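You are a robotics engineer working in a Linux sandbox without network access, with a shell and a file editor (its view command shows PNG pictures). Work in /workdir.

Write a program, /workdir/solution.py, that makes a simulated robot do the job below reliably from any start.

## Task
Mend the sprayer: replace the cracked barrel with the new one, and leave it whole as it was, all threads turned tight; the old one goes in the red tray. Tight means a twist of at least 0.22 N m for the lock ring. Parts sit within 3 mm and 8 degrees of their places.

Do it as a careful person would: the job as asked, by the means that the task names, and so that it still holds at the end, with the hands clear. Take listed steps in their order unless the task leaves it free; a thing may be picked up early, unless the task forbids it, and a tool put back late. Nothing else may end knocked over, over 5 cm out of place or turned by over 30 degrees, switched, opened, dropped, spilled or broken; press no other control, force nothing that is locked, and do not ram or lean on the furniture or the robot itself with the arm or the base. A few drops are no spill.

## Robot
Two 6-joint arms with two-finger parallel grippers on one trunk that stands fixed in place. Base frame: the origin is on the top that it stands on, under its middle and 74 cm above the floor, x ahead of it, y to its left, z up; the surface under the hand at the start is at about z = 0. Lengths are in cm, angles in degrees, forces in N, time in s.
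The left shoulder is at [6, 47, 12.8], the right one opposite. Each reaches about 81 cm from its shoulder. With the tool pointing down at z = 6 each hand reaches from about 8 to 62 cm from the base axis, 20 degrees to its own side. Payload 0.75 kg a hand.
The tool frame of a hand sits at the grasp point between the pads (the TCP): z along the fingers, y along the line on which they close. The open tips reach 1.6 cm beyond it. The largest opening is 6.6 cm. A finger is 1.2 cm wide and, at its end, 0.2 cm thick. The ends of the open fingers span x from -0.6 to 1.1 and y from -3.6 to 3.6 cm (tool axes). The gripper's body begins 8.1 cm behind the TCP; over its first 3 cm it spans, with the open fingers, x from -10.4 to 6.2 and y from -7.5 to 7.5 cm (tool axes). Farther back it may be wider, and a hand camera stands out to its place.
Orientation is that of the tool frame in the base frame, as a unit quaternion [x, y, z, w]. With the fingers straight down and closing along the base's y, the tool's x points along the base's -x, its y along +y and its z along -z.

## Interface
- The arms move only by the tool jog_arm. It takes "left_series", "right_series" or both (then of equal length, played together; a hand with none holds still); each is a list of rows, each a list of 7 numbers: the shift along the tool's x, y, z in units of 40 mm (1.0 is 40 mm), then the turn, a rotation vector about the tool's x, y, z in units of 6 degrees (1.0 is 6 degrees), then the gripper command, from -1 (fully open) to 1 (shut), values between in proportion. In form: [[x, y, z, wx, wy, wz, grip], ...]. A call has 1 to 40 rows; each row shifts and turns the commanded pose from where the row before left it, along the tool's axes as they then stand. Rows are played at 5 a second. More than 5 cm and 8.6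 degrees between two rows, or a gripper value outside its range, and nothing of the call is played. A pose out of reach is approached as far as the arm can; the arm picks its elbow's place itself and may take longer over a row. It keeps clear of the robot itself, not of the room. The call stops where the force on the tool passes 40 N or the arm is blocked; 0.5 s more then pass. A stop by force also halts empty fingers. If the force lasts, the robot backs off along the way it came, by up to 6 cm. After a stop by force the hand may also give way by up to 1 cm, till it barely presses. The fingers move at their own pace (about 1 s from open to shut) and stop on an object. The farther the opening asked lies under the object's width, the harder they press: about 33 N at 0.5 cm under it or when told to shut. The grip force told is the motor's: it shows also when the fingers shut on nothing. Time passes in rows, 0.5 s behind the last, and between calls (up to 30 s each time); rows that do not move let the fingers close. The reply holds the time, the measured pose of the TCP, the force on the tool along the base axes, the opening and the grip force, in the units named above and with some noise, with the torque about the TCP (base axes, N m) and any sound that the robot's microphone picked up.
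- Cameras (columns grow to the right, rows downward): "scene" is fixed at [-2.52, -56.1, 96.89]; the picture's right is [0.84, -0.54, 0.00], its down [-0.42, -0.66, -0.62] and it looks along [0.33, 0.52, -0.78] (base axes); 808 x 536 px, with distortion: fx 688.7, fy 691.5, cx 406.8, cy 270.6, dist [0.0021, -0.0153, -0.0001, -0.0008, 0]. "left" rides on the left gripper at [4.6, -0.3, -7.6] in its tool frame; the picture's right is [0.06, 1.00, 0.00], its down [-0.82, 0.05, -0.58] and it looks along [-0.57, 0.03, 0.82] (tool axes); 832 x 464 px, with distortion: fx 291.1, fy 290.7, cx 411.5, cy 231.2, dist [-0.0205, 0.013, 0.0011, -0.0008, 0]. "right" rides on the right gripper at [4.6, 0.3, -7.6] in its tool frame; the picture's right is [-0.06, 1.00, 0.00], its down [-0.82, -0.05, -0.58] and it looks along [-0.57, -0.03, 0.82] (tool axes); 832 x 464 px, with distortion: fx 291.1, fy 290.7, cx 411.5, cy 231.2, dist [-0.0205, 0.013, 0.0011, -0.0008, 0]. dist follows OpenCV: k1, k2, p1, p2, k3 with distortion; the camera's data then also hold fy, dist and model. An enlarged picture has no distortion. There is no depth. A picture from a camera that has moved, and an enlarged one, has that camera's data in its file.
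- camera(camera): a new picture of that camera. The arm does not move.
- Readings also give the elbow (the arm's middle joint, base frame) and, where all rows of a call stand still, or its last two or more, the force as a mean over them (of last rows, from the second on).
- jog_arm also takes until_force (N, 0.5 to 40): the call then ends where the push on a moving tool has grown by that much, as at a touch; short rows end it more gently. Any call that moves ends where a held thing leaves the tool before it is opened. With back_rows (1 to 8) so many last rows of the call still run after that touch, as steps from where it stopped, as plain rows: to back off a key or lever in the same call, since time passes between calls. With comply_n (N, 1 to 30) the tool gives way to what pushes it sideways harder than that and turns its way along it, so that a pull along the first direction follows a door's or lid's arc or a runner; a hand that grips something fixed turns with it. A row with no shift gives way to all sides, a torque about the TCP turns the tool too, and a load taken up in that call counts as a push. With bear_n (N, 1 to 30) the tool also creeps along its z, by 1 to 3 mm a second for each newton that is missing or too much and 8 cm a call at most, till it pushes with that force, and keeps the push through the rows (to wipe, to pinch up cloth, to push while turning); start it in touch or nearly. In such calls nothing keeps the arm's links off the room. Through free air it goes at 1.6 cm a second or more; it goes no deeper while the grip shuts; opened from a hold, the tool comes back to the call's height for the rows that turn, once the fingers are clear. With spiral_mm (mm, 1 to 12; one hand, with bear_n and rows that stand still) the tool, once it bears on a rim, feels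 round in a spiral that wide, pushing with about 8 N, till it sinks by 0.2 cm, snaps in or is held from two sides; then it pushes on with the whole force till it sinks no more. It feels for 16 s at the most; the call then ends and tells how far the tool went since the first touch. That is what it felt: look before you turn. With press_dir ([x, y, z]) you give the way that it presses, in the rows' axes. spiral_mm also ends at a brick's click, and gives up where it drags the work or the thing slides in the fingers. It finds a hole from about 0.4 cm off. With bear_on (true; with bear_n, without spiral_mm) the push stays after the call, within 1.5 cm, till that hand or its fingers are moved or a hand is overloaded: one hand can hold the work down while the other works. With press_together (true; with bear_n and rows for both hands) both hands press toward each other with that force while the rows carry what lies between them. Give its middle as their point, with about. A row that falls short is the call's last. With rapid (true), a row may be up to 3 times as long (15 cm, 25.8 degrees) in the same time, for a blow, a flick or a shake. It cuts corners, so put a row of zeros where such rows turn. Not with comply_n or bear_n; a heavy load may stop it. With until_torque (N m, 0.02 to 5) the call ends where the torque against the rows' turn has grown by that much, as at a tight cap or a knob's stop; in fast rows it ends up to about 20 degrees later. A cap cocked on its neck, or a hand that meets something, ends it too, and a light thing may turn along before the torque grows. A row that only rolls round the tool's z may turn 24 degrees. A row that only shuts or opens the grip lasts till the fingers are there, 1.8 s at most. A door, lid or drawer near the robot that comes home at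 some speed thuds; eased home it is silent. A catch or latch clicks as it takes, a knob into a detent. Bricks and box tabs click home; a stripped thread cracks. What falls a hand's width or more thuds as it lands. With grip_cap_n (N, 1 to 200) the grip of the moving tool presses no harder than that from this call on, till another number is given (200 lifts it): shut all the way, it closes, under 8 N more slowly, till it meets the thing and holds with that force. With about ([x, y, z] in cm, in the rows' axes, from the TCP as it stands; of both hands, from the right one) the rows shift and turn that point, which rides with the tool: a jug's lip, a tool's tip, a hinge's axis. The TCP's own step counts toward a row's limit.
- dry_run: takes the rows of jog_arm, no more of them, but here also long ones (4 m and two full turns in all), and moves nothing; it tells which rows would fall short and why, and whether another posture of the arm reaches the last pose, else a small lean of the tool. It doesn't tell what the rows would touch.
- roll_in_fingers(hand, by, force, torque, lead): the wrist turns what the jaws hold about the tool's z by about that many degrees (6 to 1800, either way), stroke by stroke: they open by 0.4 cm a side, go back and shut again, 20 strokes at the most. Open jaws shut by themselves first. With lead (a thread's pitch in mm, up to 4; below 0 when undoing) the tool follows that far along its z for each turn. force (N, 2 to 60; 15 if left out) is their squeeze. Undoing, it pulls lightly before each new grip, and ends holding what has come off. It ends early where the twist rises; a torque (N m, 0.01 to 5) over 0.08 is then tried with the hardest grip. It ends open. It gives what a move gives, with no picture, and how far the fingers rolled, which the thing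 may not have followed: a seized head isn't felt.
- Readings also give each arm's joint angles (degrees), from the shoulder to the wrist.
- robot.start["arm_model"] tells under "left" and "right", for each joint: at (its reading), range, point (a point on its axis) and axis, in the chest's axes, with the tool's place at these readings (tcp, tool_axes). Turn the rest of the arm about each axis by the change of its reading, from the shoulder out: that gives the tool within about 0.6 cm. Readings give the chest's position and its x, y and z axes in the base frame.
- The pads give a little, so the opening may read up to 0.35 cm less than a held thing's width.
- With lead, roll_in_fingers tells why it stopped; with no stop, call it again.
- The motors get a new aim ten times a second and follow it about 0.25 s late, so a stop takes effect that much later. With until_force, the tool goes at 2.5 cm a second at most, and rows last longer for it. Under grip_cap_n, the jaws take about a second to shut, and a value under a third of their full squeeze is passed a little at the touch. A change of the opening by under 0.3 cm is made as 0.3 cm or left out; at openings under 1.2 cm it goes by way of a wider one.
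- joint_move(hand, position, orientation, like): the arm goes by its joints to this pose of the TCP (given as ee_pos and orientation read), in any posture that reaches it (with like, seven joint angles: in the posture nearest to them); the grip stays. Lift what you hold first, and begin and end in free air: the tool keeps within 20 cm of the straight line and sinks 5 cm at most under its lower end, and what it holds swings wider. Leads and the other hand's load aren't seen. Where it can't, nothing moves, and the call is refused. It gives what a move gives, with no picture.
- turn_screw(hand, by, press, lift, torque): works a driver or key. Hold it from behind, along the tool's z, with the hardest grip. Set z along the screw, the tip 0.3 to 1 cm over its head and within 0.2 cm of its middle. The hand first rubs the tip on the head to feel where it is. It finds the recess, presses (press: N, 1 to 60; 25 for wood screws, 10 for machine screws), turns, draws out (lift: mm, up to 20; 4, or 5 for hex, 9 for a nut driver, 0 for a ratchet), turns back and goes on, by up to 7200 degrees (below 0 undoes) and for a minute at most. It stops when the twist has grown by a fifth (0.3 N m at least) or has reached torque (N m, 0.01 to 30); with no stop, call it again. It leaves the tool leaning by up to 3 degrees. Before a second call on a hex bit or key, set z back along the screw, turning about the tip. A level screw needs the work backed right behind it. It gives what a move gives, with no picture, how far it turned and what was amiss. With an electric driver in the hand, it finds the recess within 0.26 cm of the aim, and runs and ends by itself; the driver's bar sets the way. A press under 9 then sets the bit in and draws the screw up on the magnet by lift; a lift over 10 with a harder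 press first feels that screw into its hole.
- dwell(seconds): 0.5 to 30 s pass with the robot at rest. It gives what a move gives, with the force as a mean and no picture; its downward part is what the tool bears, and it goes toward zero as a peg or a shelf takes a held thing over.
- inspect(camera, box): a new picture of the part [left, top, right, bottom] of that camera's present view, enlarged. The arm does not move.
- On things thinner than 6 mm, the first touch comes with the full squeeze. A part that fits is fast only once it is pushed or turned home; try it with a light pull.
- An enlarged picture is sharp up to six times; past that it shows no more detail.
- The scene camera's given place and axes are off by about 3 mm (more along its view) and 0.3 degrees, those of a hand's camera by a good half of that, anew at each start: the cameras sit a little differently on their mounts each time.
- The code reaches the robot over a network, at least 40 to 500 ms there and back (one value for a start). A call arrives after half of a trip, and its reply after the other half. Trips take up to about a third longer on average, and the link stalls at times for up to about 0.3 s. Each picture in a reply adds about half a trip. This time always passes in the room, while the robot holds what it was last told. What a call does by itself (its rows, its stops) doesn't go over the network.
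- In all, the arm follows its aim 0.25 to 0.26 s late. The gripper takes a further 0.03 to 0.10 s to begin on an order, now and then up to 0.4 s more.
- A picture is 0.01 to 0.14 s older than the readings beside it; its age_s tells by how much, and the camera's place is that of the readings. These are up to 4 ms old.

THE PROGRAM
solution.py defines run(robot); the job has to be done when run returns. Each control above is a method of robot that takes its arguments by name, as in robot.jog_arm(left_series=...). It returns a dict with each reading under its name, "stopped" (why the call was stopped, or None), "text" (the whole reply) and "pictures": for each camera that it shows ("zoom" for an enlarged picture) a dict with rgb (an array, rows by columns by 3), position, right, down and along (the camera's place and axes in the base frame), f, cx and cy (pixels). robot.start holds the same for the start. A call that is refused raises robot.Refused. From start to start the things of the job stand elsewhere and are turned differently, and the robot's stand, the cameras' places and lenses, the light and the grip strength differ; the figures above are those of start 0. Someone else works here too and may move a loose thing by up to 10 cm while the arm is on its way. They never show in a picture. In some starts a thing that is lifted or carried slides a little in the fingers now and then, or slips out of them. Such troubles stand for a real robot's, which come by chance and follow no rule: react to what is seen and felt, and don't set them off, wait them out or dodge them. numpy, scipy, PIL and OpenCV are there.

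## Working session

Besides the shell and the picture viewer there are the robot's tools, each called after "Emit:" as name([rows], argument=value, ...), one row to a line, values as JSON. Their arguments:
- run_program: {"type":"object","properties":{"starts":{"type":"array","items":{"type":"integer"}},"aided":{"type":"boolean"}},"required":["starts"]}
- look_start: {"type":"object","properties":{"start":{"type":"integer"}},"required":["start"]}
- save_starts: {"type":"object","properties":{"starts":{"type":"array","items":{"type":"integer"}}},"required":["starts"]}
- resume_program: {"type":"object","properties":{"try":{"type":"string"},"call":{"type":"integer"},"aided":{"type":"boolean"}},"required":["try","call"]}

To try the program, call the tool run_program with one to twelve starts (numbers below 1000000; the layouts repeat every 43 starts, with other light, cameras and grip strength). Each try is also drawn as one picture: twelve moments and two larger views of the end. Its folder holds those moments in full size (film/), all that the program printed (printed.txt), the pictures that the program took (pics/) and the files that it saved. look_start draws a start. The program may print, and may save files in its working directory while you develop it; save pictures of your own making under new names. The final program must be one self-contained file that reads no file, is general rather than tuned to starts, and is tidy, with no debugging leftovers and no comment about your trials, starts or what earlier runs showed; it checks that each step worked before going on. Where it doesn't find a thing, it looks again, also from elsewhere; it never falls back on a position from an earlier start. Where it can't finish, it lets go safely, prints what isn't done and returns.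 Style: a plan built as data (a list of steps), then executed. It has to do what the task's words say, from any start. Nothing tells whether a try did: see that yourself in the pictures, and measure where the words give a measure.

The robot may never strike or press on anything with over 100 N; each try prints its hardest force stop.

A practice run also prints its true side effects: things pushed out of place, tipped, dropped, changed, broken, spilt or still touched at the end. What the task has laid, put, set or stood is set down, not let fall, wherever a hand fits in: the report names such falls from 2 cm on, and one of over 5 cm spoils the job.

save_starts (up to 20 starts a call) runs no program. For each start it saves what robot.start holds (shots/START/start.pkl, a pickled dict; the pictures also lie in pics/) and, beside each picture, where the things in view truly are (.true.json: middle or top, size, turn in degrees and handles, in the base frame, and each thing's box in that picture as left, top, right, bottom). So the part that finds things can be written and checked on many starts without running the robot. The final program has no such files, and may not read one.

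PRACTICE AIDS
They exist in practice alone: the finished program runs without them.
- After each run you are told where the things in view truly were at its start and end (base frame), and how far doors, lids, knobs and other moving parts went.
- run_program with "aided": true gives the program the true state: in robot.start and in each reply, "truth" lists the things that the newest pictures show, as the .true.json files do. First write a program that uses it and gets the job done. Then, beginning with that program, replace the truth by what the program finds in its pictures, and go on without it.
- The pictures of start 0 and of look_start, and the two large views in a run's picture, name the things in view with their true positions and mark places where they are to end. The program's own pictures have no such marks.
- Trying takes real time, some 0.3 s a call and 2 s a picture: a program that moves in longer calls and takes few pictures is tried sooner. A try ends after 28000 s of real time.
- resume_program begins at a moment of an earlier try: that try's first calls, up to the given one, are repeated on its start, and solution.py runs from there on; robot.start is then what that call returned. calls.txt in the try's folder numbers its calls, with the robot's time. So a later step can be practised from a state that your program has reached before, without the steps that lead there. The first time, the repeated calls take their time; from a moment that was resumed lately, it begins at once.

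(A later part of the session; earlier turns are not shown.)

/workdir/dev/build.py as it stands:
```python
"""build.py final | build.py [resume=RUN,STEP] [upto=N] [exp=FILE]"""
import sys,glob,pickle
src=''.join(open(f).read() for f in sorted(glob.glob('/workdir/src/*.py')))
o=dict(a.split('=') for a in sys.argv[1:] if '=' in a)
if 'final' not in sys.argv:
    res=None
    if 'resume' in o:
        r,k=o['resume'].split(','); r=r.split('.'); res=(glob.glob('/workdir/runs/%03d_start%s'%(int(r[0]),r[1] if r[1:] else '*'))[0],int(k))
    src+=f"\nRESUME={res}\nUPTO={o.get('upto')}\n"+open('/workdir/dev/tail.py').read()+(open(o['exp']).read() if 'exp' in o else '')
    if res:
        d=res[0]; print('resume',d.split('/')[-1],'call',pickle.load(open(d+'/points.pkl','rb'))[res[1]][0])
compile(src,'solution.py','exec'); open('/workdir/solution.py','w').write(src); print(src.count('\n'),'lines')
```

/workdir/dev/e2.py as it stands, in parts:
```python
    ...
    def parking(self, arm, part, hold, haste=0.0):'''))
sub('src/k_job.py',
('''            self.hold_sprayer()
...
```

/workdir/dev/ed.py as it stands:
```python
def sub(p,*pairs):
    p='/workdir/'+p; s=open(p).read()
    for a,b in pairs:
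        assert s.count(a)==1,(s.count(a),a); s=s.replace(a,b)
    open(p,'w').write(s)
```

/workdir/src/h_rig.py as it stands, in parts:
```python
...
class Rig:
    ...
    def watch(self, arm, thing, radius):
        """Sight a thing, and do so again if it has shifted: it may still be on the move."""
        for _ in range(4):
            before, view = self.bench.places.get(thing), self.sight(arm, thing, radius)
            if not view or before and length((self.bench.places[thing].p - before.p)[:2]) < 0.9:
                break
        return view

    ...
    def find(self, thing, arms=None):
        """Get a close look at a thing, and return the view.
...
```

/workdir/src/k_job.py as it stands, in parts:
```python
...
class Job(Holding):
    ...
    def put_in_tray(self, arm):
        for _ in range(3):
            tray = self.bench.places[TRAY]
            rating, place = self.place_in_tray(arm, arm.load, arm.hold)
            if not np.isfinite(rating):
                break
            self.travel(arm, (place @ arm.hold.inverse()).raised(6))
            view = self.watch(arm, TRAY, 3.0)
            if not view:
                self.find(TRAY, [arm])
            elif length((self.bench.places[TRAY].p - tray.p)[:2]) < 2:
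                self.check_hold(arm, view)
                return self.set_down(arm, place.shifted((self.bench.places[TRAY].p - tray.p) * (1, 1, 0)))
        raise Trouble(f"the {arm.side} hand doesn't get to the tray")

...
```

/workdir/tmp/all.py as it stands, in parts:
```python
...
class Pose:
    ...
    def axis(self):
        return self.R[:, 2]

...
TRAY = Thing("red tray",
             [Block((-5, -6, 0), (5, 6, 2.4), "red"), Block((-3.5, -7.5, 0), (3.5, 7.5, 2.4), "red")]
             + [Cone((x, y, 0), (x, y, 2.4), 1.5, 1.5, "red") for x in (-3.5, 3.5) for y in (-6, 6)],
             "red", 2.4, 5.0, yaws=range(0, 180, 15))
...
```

```bash
cd /workdir; ls runs | tail -14; grep -n "STEP" runs/043_start222/trace.txt; awk '/STEP 7/,/STEP 8/' runs/043_start222/trace.txt | cut -c1-220 | head -170; cat dev/exp_drop.py
```

```text
041_start178
042_start178
043_start215
043_start216
043_start217
043_start218
043_start219
043_start220
043_start221
043_start222
043_start223
043_start224
043_start225
043_start226
2:  0    0.0  === STEP 0 look over the table real 1 s
43: 21   78.8  === STEP 1 choose a place to work real 210 s
46: 21   78.8  === STEP 2 bring the new barrel within reach real 239 s
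66: 39  139.6  === STEP 3 slide the sprayer there and steady it real 283 s
84: 52  187.3  === STEP 4 take off the dosing cup real 349 s
108: 72  222.4  === STEP 5 take out the plunger real 427 s
132: 92  262.5  === STEP 6 unscrew the lock ring real 499 s
182:139  354.4  === STEP 7 put the cracked barrel in the red tray real 690 s
205:155  387.5  === STEP 7 put the cracked barrel in the red tray real 732 s
312:224  537.1  === STEP 7 put the cracked barrel in the red tray real 941 s
404:280  685.4  === STEP 8 put in the new barrel real 1158 s
433:302  728.3  === STEP 9 put on the lock ring real 1206 s
460:322  765.8  === STEP 10 turn the lock ring tight real 1272 s
519:374  855.0  === STEP 11 put in the plunger real 1449 s
547:397  896.1  === STEP 12 put on the dosing cup real 1512 s
574:416  926.3  === STEP 13 slide the sprayer back and see that it is whole real 1576 s
595:426  945.4  === STEP 14 see that the cracked barrel is still in the tray real 1604 s
607:431  953.8  === STEP 15 take the hands clear real 1613 s
139  354.4  === STEP 7 put the cracked barrel in the red tray real 690 s
139  354.4  discard cracked barrel
139  354.4   look_for cracked barrel
139  354.4   grip_in_sprayer cracked barrel
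139  354.4    hold_sprayer
140  359.5    travel L <[20.07  9.23 21.8 ] y106 t179.2> off [ 0.2  -0.02 -0.8 ] 2.2 q [-70.   9.  82.   1.  90.   4.]
141  359.5    locate sprayer m0.86 q0.86 s0.91 [19.92  9.26  7.85] y-88.9 t0.5 TRUE [19.4, 9.1, 7.9] y-88 t0
143  361.2    locate sprayer m0.88 q0.88 s0.90 [19.93  9.26  7.84] y-88.9 t0.4 TRUE [19.4, 9.1, 7.9] y-88 t0
145  364.1    settle L 1 calls off [-0.01 -0.02  0.04] 0.6
146  365.8    shut L [200] None [19.92  9.24 18.16] w2.76 F[ 0.1 -0.4  2.5] tw-0.02 q6 4.7
146  365.8   lift_out cracked barrel
146  365.8    eases_to 15.90 0.10
148  371.7     bear L [4.00 4.00] 3.97 [19.95  9.23 22.5 ] w2.76 F[-2.7  6.9 -7. ] tw-0.02 q6 4.7
149  376.1     bear L [4.00 3.95] 4.29 [20.11  9.23 26.79] w2.76 F[-4.6  9.9 -8.5] tw-0.01 q6 4.6
150  378.0     bear L [4.00 1.26] 1.21 [20.14  9.21 28.  ] w2.76 F[-4.  11.1 -8.6] tw0.02 q6 4.6
151  379.3   put_in_tray L
153  383.5        NOTE jog_arm ['heard: thud']
153  383.5     open L [] None [26.84 15.02 28.73] w6.56 F[-0.1 -2.2  1.2] tw-0.02 q6 2.7
154  385.4     shut L [200] None [26.84 15.02 28.73] w0.00 F[-2.4  2.7 -2.4] tw-0.01 q6 2.7
154  385.4     TROUBLE dropped
154  385.4  PRINT put the cracked barrel in the red tray: dropped
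154  385.4  recover
155  387.5   open L [] None [26.84 15.02 28.73] w6.60 F[ 1.7 -2.3  1.1] tw0.01 q6 2.7
155  387.5  === STEP 7 put the cracked barrel in the red tray real 732 s
155  387.5  discard cracked barrel
155  387.5   look_for cracked barrel
155  387.5    hold_sprayer
156  388.9    travel L <[20.05  9.38 28.64] y106 t179.6> off [-0.27  0.48  0.55] 0.9 q [-70.   8.  67.   0. 103.   4.]
157  388.9    locate sprayer m0.95 q0.95 s0.91 [19.82  9.31  7.86] y-88.7 t0.1 TRUE [19.3, 9.1, 7.9] y-88 t0
157  388.9    spot cracked barrel None q0.33 h7.28 t3; q0.36 h8.05 t6; q0.36 h8.73 t6; q0.37 h9.44 t2; q0.34 h10.26 t2; q0.21 h11.06 t2; q0.23 h11.86 t3; q0.23 h12.76 t5; q0.32 h13.82 t5; q0.31 h14.45 t3; q0.24 h15.48 t2
157  388.9    find cracked barrel
158  392.0     travel L <[20.16 25.22 21.  ] y123 t180.0> off [ 0.13 -0.54 -0.09] 0.4 q [-57. -18. 112.  -0.  86.   0.]
159  392.0      hunt cracked barrel q0.86 s0.84 <[21.38 21.92  1.28] y126 t89.4> 1.5s
159  392.0     locate cracked barrel m0.77 q0.91 s0.83 [18.24 26.21  1.44] y126.1 t87.5 TRUE [17.8, 26.1, 1.8] y-135 t87
159  392.0   keep_in_tray cracked barrel
159  392.0     find red tray
160  396.7      travel L <[23.13 38.28 21.  ] y153 t180.0> off [0.03 0.14 0.07] 0.6 q [-26. -32. 123.  -0.  89.   1.]
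161  396.7      locate red tray m0.98 q0.98 s1.00 [33.94 32.88  0.77] y124.7 t3.4 TRUE [33.4, 33.0, 1.2] y-55 t0
161  396.7     find cracked barrel
162  399.3      travel L <[12.15 36.55 21.  ] y120 t180.0> off [ 0.03 -0.05  0.02] 0.5 q [-59. -47. 130.  -0.  96.  -0.]
163  399.3      locate cracked barrel m0.95 q0.95 s1.00 [18.22 25.98  1.54] y126.1 t86.4 TRUE [17.8, 26.1, 1.8] y-135 t87
163  399.3    in tray False [ 3.28 16.86  1.97]
163  399.3    take_for cracked barrel <bound method Job.place_in_tray of <<run_path>.Job object at 0x7f2a8d9a1e80>>
163  399.3     pick_up L cracked barrel <[21.34 21.7   1.2 ] y126 t86.4> <[-0.66  0.    5.97] y180 t115.0>
164  405.8      travel L <[16.34 28.55  8.76] y-54 t158.6> off [-0.13  0.2   0.1 ] 0.4 q [-65. -37. 153.   6.  44. 166.]
165  405.8      locate cracked barrel m0.84 q0.87 s0.97 [18.36 26.05  1.91] y126.3 t86.5 TRUE [17.8, 26.1, 1.8] y-135 t87
167  410.4      settle L 1 calls off [-0.    0.   -0.02] 0.3
168  410.4      locate cracked barrel m0.85 q0.86 s1.00 [18.31 26.11  1.7 ] y126.0 t86.8 TRUE [17.8, 26.1, 1.8] y-135 t87
170  414.5         NOTE jog_arm ["left hand out of reach, approached as far as the arm can: row 2 (row 2: the arm would meet the robot's body; short by 0.5 cm and 0.0 degrees)"]
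171  415.6         NOTE jog_arm ["left hand out of reach, approached as far as the arm can: row 2 (row 2: the arm would meet the robot's body; short by 0.5 cm and 0.0 degrees)"]
172  416.6         NOTE jog_arm ["left hand out of reach, approached as far as the arm can: row 2 (row 2: the arm would meet the robot's body; short by 0.5 cm and 0.0 degrees)"]
173  417.7         NOTE jog_arm ["left hand out of reach, approached as far as the arm can: row 2 (row 2: the arm would meet the robot's body; short by 0.5 cm and 0.0 degrees)"]
173  417.7      settle L 4 calls off [-0.23  0.3   0.86] 0.5
174  419.2      shut L [200] None [17.75 26.96  3.25] w2.76 F[ 3.6 -3.   4.8] tw0.06 q6 164.9
175  421.0    put_in_tray L
176  429.8     travel L <[31.26 29.6  11.94] y-175 t115.0> off [ 0.14 -0.26  0.68] 1.0 q [ -69.  -10.  149.   84.   61. -134.]
177  429.8      hunt red tray q0.00 s0.00 <[0. 0. 0.] y0 t0.0> 0.0s
177  429.8     locate red tray m0.62 q0.98 s0.24 [33.67 34.06  0.92] y116.7 t3.0 TRUE [33.4, 33.0, 1.2] y-55 t0
177  429.8     find red tray [L]
178  434.6      travel L <[23.23 38.29 21.  ] y153 t180.0> off [-0.14  0.09 -0.65] 1.3 q [-27. -31. 123.   0.  89.  -0.]
179  434.6       hunt red tray q0.00 s0.00 <[0. 0. 0.] y0 t0.0> 0.9s
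179  434.6      locate red tray m0.56 q0.99 s0.17 [34.02 32.7   0.61] y123.9 t2.7 TRUE [33.4, 33.0, 1.2] y-55 t0
180  438.8      travel L <[22.92 28.16 21.  ] y-157 t180.0> off [-0.06  0.25  0.38] 0.7 q [-48. -21. 114.   0.  86. -71.]
181  438.8       hunt red tray q0.00 s0.00 <[0. 0. 0.] y0 t0.0> 0.8s
181  438.8      locate red tray m0.52 q0.97 s0.14 [34.69 32.95 -0.22] y126.8 t7.0 TRUE [33.4, 33.0, 1.2] y-55 t0
182  444.0      travel L <[31.2  44.57 21.  ] y103 t180.0> off [ 0.11 -0.36  0.23] 0.7 q [ -6. -20. 113.  -0.  86.  71.]
183  444.0       hunt red tray q0.33 s0.43 <[31.78 55.43 -0.  ] y114 t0.1> 0.8s
183  444.0      locate red tray m0.60 q0.97 s0.22 [33.9  33.3   0.79] y124.1 t4.3 TRUE [33.4, 33.0, 1.2] y-55 t0
184  444.0      locate red tray m0.96 q0.97 s1.00 [34.8  32.08  0.41] y126.5 t4.5 TRUE [33.4, 33.0, 1.2] y-55 t0
185  448.3      travel L <[24.15 37.6  21.  ] y153 t180.0> off [ 0.16 -0.05 -0.1 ] 0.2 q [-27. -29. 121.   0.  88.   0.]
186  448.3       hunt red tray q0.00 s0.00 <[0. 0. 0.] y0 t0.0> 0.6s
186  448.3      locate red tray m0.62 q0.99 s0.23 [33.94 32.89  0.8 ] y124.2 t1.2 TRUE [33.4, 33.0, 1.2] y-55 t0
187  452.1      travel L <[23.72 27.46 21.  ] y-157 t180.0> off [-0.34  0.32 -0.17] 0.4 q [-48. -18. 113.   0.  86. -71.]
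188  452.1       hunt red tray q0.00 s0.00 <[0. 0. 0.] y0 t0.0> 0.9s
188  452.1      locate red tray m0.52 q1.00 s0.13 [35.98 32.23 -0.12] y113.4 t7.4 TRUE [33.4, 33.0, 1.2] y-55 t0
189  457.6      travel L <[32.18 43.79 21.  ] y103 t180.0> off [-0.09 -0.36 -0.13] 0.6 q [ -7. -18. 112.  -0.  86.  70.]
190  457.6       hunt red tray q0.04 s0.27 <[26.67 52.77 -0.02] y30 t0.0> 1.2s
190  457.6      locate red tray m0.59 q0.88 s0.29 [33.7  33.52  2.24] y124.3 t1.8 TRUE [33.4, 33.0, 1.2] y-55 t0
191  463.5      travel L <[22.91 10.87 21.  ] y115 t180.0> off [ 0.2   0.26 -0.11] 0.8 q [-65.   8.  84.   1.  89.   0.]
192  463.5       hunt red tray q0.25 s0.35 <[16.   19.25  0.  ] y117 t0.5> 0.5s
192  463.5      locate red tray m0.15 q0.25 s0.35 [16.   19.24  1.2 ] y116.6 t0.5 TRUE [33.4, 33.0, 1.2] y-55 t0
193  467.3      travel L <[20.71  0.87 21.  ] y108 t180.0> off [ 0.23 -0.03  0.05] 0.5 q [-72.  27.  55.   0.  98.  -0.]
194  467.3       hunt red tray q0.03 s0.24 <[15.24  9.92 -0.  ] y142 t0.4> 0.7s
194  467.3      locate red tray m0.02 q0.03 s0.24 [15.25  9.91  1.2 ] y142.4 t0.4 TRUE [33.4, 33.0, 1.2] y-55 t0
195  472.4      travel L <[19.71 32.67 21.  ] y134 t180.0> off [-0.11 -0.25 -0.13] 1.1 q [-47. -31. 122.  -0.  88.   0.]
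196  472.4      locate red tray m0.69 q0.83 s0.43 [34.71 33.11  0.06] y124.1 t0.9 TRUE [33.4, 33.0, 1.2] y-55 t0
197  477.2     travel L <[38.4  34.49 11.24] y94 t115.0> off [-0.08 -0.01  0.1 ] 0.1 q [ 10.   9. 127. -68.  76. 135.]
198  477.2      hunt red tray q0.00 s0.00 <[0. 0. 0.] y0 t0.0> 0.0s
198  477.2     locate red tray m0.53 q0.95 s0.17 [33.11 32.11  0.42] y127.0 t2.1 TRUE [33.4, 33.0, 1.2] y-55 t0
198  477.2     find red tray [L]
199  481.9      travel L <[23.91 38.33 21.  ] y154 t180.0> off [-0.1   0.09 -0.61] 1.3 q [-25. -30. 123.  -1.  88.   0.]
200  481.9       hunt red tray q0.00 s0.00 <[0. 0. 0.] y0 t0.0> 0.8s
200  481.9      locate red tray m0.59 q1.00 s0.20 [33.98 32.79  0.69] y124.0 t1.0 TRUE [33.4, 33.0, 1.2] y-55 t0
201  485.9      travel L <[23.77 28.19 21.  ] y-156 t180.0> off [-0.12  0.3   0.17] 0.5 q [-47. -19. 113.   0.  86. -71.]
202  485.9       hunt red tray q0.38 s0.58 <[37.41 25.31  0.34] y114 t1.7> 0.8s
202  485.9      locate red tray m0.58 q1.00 s0.18 [34.83 32.98 -0.76] y126.5 t6.7 TRUE [33.4, 33.0, 1.2] y-55 t0
203  491.3      travel L <[31.77 44.74 21.  ] y104 t180.0> off [ 0.15 -0.2   0.11] 0.8 q [ -5. -19. 113.  -1.  86.  71.]
204  491.3       hunt red tray q0.00 s0.00 <[0. 0. 0.] y0 t0.0> 1.0s
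204  491.3      locate red tray m0.54 q0.99 s0.15 [33.98 33.2   0.61] y124.4 t5.2 TRUE [33.4, 33.0, 1.2] y-55 t0
205  491.3      locate red tray m0.96 q0.97 s1.00 [35.43 31.36 -0.26] y126.4 t4.4 TRUE [33.4, 33.0, 1.2] y-55 t0
206  495.9      travel L <[24.84 36.99 21.  ] y152 t180.0> off [ 0.23 -0.08  0.05] 0.2 q [-28. -27. 119.   0.  88.   0.]
207  495.9       hunt red tray q0.00 s0.00 <[0. 0. 0.] y0 t0.0> 0.7s
207  495.9      locate red tray m0.65 q1.00 s0.26 [33.92 32.97  0.89] y124.5 t1.2 TRUE [33.4, 33.0, 1.2] y-55 t0
208  499.7      travel L <[24.31 26.86 21.  ] y-158 t180.0> off [-0.35  0.39 -0.17] 0.6 q [-48. -17. 112.   0.  86. -70.]
209  499.7       hunt red tray q0.00 s0.00 <[0. 0. 0.] y0 t0.0> 1.3s
209  499.7      locate red tray m0.51 q1.00 s0.12 [34.6  33.01 -0.1 ] y126.9 t3.6 TRUE [33.4, 33.0, 1.2] y-55 t0
210  505.5      travel L <[32.94 43.09 21.  ] y102 t180.0> off [-0.15 -0.26 -0.2 ] 0.7 q [ -8. -16. 111.  -1.  85.  69.]
211  505.5       hunt red tray q0.00 s0.00 <[0. 0. 0.] y0 t0.0> 0.7s
211  505.5      locate red tray m0.61 q0.94 s0.26 [33.75 33.37  1.89] y123.6 t2.2 TRUE [33.4, 33.0, 1.2] y-55 t0
212  510.8      travel L <[22.91 10.87 21.  ] y115 t180.0> off [ 0.24  0.29 -0.21] 0.8 q [-65.   8.  84.   1.  89.   0.]
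213  510.8       hunt red tray q0.21 s0.35 <[19.47 20.7   0.  ] y117 t0.2> 0.5s
213  510.8      locate red tray m0.13 q0.21 s0.35 [19.48 20.69  1.2 ] y117.1 t0.2 TRUE [33.4, 33.0, 1.2] y-55 t0
214  514.8      travel L <[20.71  0.87 21.  ] y108 t180.0> off [ 0.11 -0.12  0.04] 0.6 q [-72.  27.  55.   1.  99.  -0.]
215  514.8       hunt red tray q0.04 s0.25 <[15.67  9.67 -0.  ] y135 t0.3> 0.9s
215  514.8      locate red tray m0.02 q0.04 s0.25 [15.68  9.67  1.2 ] y135.3 t0.3 TRUE [33.4, 33.0, 1.2] y-55 t0
216  519.8      travel L <[19.71 32.67 21.  ] y134 t180.0> off [ 0.05 -0.26 -0.17] 1.0 q [-46. -31. 122.  -0.  88.   1.]
217  519.8       hunt red tray q0.59 s0.72 <[34.22 32.96 -0.43] y124 t1.1> 0.5s
217  519.8      locate red tray m0.65 q0.78 s0.44 [35.66 33.4  -0.95] y124.1 t1.8 TRUE [33.4, 33.0, 1.2] y-55 t0
218  525.5     travel L <[32.39 31.99 10.22] y124 t115.0> off [-0.07 -0.    0.18] 0.5 q [   0.  -13.  158. -103.   51.  142.]
219  525.5      hunt red tray q0.00 s0.00 <[0. 0. 0.] y0 t0.0> 0.1s
219  525.5     locate red tray m0.61 q0.97 s0.24 [38.01 32.88 -0.22] y116.0 t3.7 TRUE [33.4, 33.0, 1.2] y-55 t0
219  525.5     find red tray [L]
220  530.2      travel L <[24.75 38.4  21.  ] y155 t180.0> off [-0.27  0.05 -0.79] 1.2 q [-24. -29. 122.  -1.  88.   0.]
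221  530.2       hunt red tray q0.00 s0.00 <[0. 0. 0.] y0 t0.0> 0.7s
221  530.2      locate red tray m0.59 q1.00 s0.20 [34.24 32.43 -0.95] y124.5 t0.7 TRUE [33.4, 33.0, 1.2] y-55 t0
222  533.6         NOTE jog_arm ['heard: thud', 'stopped in row 3 (left hand): the held thing left the tool; the commanded pose is now the measured one']
222  533.6       TROUBLE the left arm was stopped: stopped in row 3 (left hand): the held thing left the tool; the commanded pose is now the measured one
222  533.6  PRINT put the cracked barrel in the red tray: the left arm was stopped: stopped in row 3 (left hand): the held thing left the tool; the commanded pose is now the measured one
222  533.6  recover
223  535.2   open L [] None [24.95 36.13 20.8 ] w6.60 F[-0.6  0.3 -1.7] tw0.01 q6 -18.7
224  537.1  === STEP 7 put the cracked barrel in the red tray real 941 s
224  537.1  discard cracked barrel
224  537.1   look_for cracked barrel
224  537.1    find cracked barrel
225  538.9     travel L <[14.23 42.2  21.  ] y150 t180.0> off [ 0.33 -0.19  0.37] 1.0 q [-30. -52. 132.  -0.  99.   0.]
226  538.9      hunt cracked barrel q0.50 s1.00 <[44.82 28.88  2.25] y-37 t91.3> 1.5s
226  538.9     locate cracked barrel m0.00 q0.00 s0.00 [0.  0.  5.3] y0.0 t0.0 TRUE [37.8, 33.4, 3.1] y-92 t74
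227  544.5     travel L <[13.3 32.1 21. ] y-160 t180.0> off [-0.39  0.38 -0.49] 0.9 q [-65. -38. 127.   0.  91. -84.]
228  544.5      hunt cracked barrel q0.83 s0.28 <[39.14 -0.1   1.86] y-75 t90.9> 1.7s
228  544.5     locate cracked barrel m0.00 q0.00 s0.00 [0.  0.  5.3] y0.0 t0.0 TRUE [37.8, 33.4, 3.1] y-92 t74
229  551.3     travel L <[22.56 47.99 21.  ] y100 t180.0> off [-0.03 -0.39 -0.18] 1.2 q [  3. -37. 126.  -1.  91.  83.]
230  551.3      hunt cracked barrel q0.69 s0.49 <[36.13 35.09  1.58] y138 t90.2> 1.4s
230  551.3     locate cracked barrel m0.00 q0.00 s0.00 [0.  0.  5.3] y0.0 t0.0 TRUE [37.8, 33.4, 3.1] y-92 t74
231  556.9     travel L <[29. 47. 33.] y180 t180.0> off [-0.07  0.12  0.19] 0.4 q [  0. -21.  91.   0. 110.   0.]
232  556.9      hunt cracked barrel q0.73 s0.89 <[36.87 34.81  0.01] y0 t0.9> 1.7s
232  556.9     locate cracked barrel m0.70 q0.82 s0.88 [35.72 36.27  5.21] y-0.0 t2.4 TRUE [37.8, 33.4, 3.1] y-92 t74
233  562.3     travel L <[24.43 40.34 21.  ] y160 t180.0> off [ 0.2  -0.04  0.23] 0.3 q [-20. -31. 121.  -0.  89.  -0.]
234  562.3      hunt cracked barrel q0.57 s1.00 <[35.49 35.92  2.17] y142 t90.0> 1.7s
234  562.3     locate cracked barrel m0.53 q0.62 s0.94 [35.51 35.19  5.06] y-0.5 t10.8 TRUE [37.8, 33.4, 3.1] y-92 t74
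235  569.3     travel L <[25.34 30.24 21.  ] y-150 t180.0> off [-0.35  0.3  -0.38] 0.8 q [-41. -20. 115.   1.  86. -71.]
236  569.3      hunt cracked barrel q0.54 s1.00 <[34.95 36.13  2.12] y-32 t89.7> 1.0s
236  569.3     locate cracked barrel m0.20 q0.24 s1.00 [36.51 36.    5.44] y0.0 t1.5 TRUE [37.8, 33.4, 3.1] y-92 t74
237  575.7     travel L <[31.59 47.53 21.  ] y110 t180.0> off [-0.03 -0.34 -0.06] 0.8 q [  1. -19. 113.  -0.  86.  70.]
238  575.7      hunt cracked barrel q0.61 s1.00 <[35.45 36.28  2.18] y-45 t89.9> 0.9s
238  575.7     locate cracked barrel m0.23 q0.26 s1.00 [35.55 36.11  5.4 ] y0.0 t0.4 TRUE [37.8, 33.4, 3.1] y-92 t74
239  581.3     travel L <[22.91 10.87 21.  ] y115 t180.0> off [ 0.02  0.27 -0.14] 0.7 q [-65.   8.  84.   1.  89.   0.]
240  581.3      hunt cracked barrel q0.44 s1.00 <[36.85 -4.07  1.81] y1 t90.6> 1.6s
240  581.3     locate cracked barrel m0.00 q0.00 s0.00 [0.  0.  5.3] y0.0 t0.0 TRUE [37.8, 33.4, 3.1] y-92 t74
241  586.2     travel L <[20.71  0.87 21.  ] y108 t180.0> off [0.22 0.03 0.01] 0.7 q [-72.  27.  55.   1.  98.  -0.]
242  586.2      hunt cracked barrel q0.37 s1.00 <[ 20.33 -29.73   1.83] y-110 t90.3> 1.5s
242  586.2     locate cracked barrel m0.00 q0.00 s0.00 [0.  0.  5.3] y0.0 t0.0 TRUE [37.8, 33.4, 3.1] y-92 t74
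243  591.0     travel L <[19.71 32.67 21.  ] y134 t180.0> off [-0.12 -0.35 -0.17] 0.7 q [-47. -31. 122.  -1.  88.  -0.]
244  591.0      hunt cracked barrel q0.58 s0.50 <[36.37 -3.78  1.73] y-179 t90.0> 1.5s
244  591.0     locate cracked barrel m0.51 q0.78 s0.37 [35.16 36.47  5.52] y-178.9 t164.0 TRUE [37.8, 33.4, 3.1] y-92 t74
245  598.0     travel L <[10.24  3.91 21.  ] y96 t180.0> off [ 0.24  0.31 -0.21] 0.5 q [-84.  14.  75.   0.  91.  -0.]
246  598.0      hunt cracked barrel q0.00 s0.00 <[0. 0. 0.] y0 t0.0> 1.0s
246  598.0     locate cracked barrel m0.00 q0.00 s0.00 [0.  0.  5.3] y0.0 t0.0 TRUE [37.8, 33.4, 3.1] y-92 t74
247  602.0     travel L <[ 9.57 29.75 21.  ] y102 t180.0> off [-0.02 -0.25  0.08] 0.5 q [-79. -35. 124.   0.  90.  -0.]
248  602.0      hunt cracked barrel q0.38 s0.45 <[27.58  4.96 -0.38] y0 t1.5> 1.0s
248  602.0     locate cracked barrel m0.18 q0.23 s0.56 [36.15 36.    5.58] y0.0 t1.1 TRUE [37.8, 33.4, 3.1] y-92 t74

# dev only: let a part go in mid-carry, to exercise the recovery
_follow = Arm.follow
_CASES = [(CUP, 1), (PLUNGER, 1), (RING, 1), (OLD_BARREL, 1), (NEW_BARREL, -1), (RING, -1), (PLUNGER, -1), (CUP, -1)]
def _follow2(self, corners, pace):
    if not hasattr(_S, 'case'):
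        rng = np.random.default_rng(SEED + int(abs(_S.robot.start['pictures']['scene']['position'][0]) * 1000))
        _S.case, _S.share, _S.dropped = _CASES[rng.integers(len(_CASES))], rng.uniform(0.15, 0.85), False
    part, sense = _S.case
    step = [l for l in _TR if '=== STEP' in l][-1].split('STEP')[1].split()[0]
    if self.load is part and not _S.dropped and (int(step) >= 8) == (sense < 0):
        _S.dropped = True
        P = along_corners(corners)
        self.pass_through(P[:max(2, int(_S.share * len(P)))], pace)
        self.open(); _print('DROPPED', part.name, 'step', step, self.load_pose.p)
        self.shut(200)
        raise Trouble('dropped')
    return _follow(self, corners, pace)
Arm.follow = _follow2
SEED = 1
```

```bash
cd /workdir/dev; python3 - <<'EOF'
from ed import sub
sub('src/k_job.py',
('''            view = self.watch(arm, TRAY, 3.0)
            if not view:
                self.find(TRAY, [arm])
''','''            view = self.watch(arm, TRAY, 3.0)
            if not view and arm.hold.axis[2] > -0.9:  # a load held aslant hides the tray, which was seen just before
                view = self.view(arm)
            if not view:
                self.find(TRAY, [arm])
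'''))
EOF
grep -n "aslant" -B12 -A10 ../src/k_job.py; python3 build.py; ls ../runs | sed 's/.*start//' | sort -n | uniq | tr '\n' ' '
```

```text
173-        cases = list(itertools.product((0, -1.5, 1.5), (0, -3.5, 3.5), range(0, 360, 30)))
174-        places = [self.bench.places[TRAY] @ standing(*case, TRAY_FLOOR) for case in cases]
175-        return self.ways_down(arm, part, hold, places, [0.2 * length(case[:2]) for case in cases], into=TRAY)
176-
177-    def put_in_tray(self, arm):
178-        for _ in range(3):
179-            tray = self.bench.places[TRAY]
180-            rating, place = self.place_in_tray(arm, arm.load, arm.hold)
181-            if not np.isfinite(rating):
182-                break
183-            self.travel(arm, (place @ arm.hold.inverse()).raised(6))
184-            view = self.watch(arm, TRAY, 3.0)
185:            if not view and arm.hold.axis[2] > -0.9:  # a load held aslant hides the tray, which was seen just before
186-                view = self.view(arm)
187-            if not view:
188-                self.find(TRAY, [arm])
189-            elif length((self.bench.places[TRAY].p - tray.p)[:2]) < 2:
190-                self.check_hold(arm, view)
191-                return self.set_down(arm, place.shifted((self.bench.places[TRAY].p - tray.p) * (1, 1, 0)))
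192-        raise Trouble(f"the {arm.side} hand doesn't get to the tray")
193-
194-    def is_in_tray(self, part):
195-        self.find(TRAY)
2175 lines
0 1 2 3 4 5 6 7 8 9 10 11 12 13 14 15 16 17 18 19 20 21 22 23 24 25 26 27 28 29 30 31 43 44 45 46 47 48 49 50 51 52 53 54 55 56 57 58 59 60 61 62 63 64 66 67 68 69 70 73 87 88 89 91 92 94 96 97 98 101 103 104 106 107 108 109 110 111 112 113 114 115 116 117 129 130 131 134 138 141 142 143 144 146 147 148 152 160 174 176 177 178 180 181 182 189 191 215 216 217 218 219 220 221 222 223 224 225 226 
```

```bash
cd /workdir/dev; python3 build.py exp=exp_drop.py upto=8
```

```text
2195 lines
```

Emit:
run_program(starts=[222], aided=true)

```text
start 222: the program ran to its end; ended at 941 s after 373 calls; force stops 0; side effects: hs tank is still touched; picture: runs/044_start222/film.png
truly, at the start (base frame, cm): hand sprayer middle [22.7, 3.0, 7.9], turned -89.0 degrees; barrel middle [33.2, 7.6, 5.3], turned 112.0 degrees; dosing cup middle [22.7, 3.1, 18.5], turned -89.0 degrees; lock ring middle [22.7, 3.1, 15.9], turned -89.0 degrees; scrap top [33.4, 33.0, 0.4], turned -55.0 degrees; trap bucket middle [29.4, -40.0, 4.3], turned -90.0 degrees; lure basket middle [23.9, -57.5, 2.2], turned -90.0 degrees; red tray middle [33.4, 33.0, 1.2], turned -55.0 degrees; leaflet middle [55.6, 21.2, 13.3], turned -92.0 degrees; leaflet middle [56.5, -40.0, 13.3], turned -90.0 degrees; trap funnel middle [22.9, -25.0, 2.2], turned -90.0 degrees; trap roof middle [38.4, -25.0, 0.9], turned -90.0 degrees
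truly, at the end (base frame, cm): hand sprayer middle [19.5, 9.1, 7.9], turned -89.0 degrees; barrel middle [35.7, 16.8, 5.3], turned 73.0 degrees; pump plunger middle [31.4, 48.7, 4.5], turned -14.0 degrees; dosing cup middle [5.6, 21.1, 2.1], turned -105.0 degrees; lock ring middle [27.7, 60.6, 1.3], turned 0.0 degrees; cracked barrel middle [37.1, 32.9, 5.7], turned 101.0 degrees; scrap top [33.4, 33.1, 0.4], turned -55.0 degrees; red tray middle [33.4, 33.1, 1.2], turned -55.0 degrees; trap funnel middle [22.9, -25.0, 2.2], turned -90.0 degrees; trap roof middle [38.4, -25.0, 0.9], turned -90.0 degrees; leaflet middle [55.6, 21.2, 13.3], turned -92.0 degrees; trap bucket middle [29.4, -40.0, 4.3], turned -90.0 degrees
DROPPED cracked barrel step 7 [26.7  15.19 17.83]
put the cracked barrel in the red tray: dropped
put the cracked barrel in the red tray: the cracked barrel isn't where it was
put the cracked barrel in the red tray: the fingers didn't close on the cracked barrel
put the cracked barrel in the red tray: the cracked barrel isn't where it was
```

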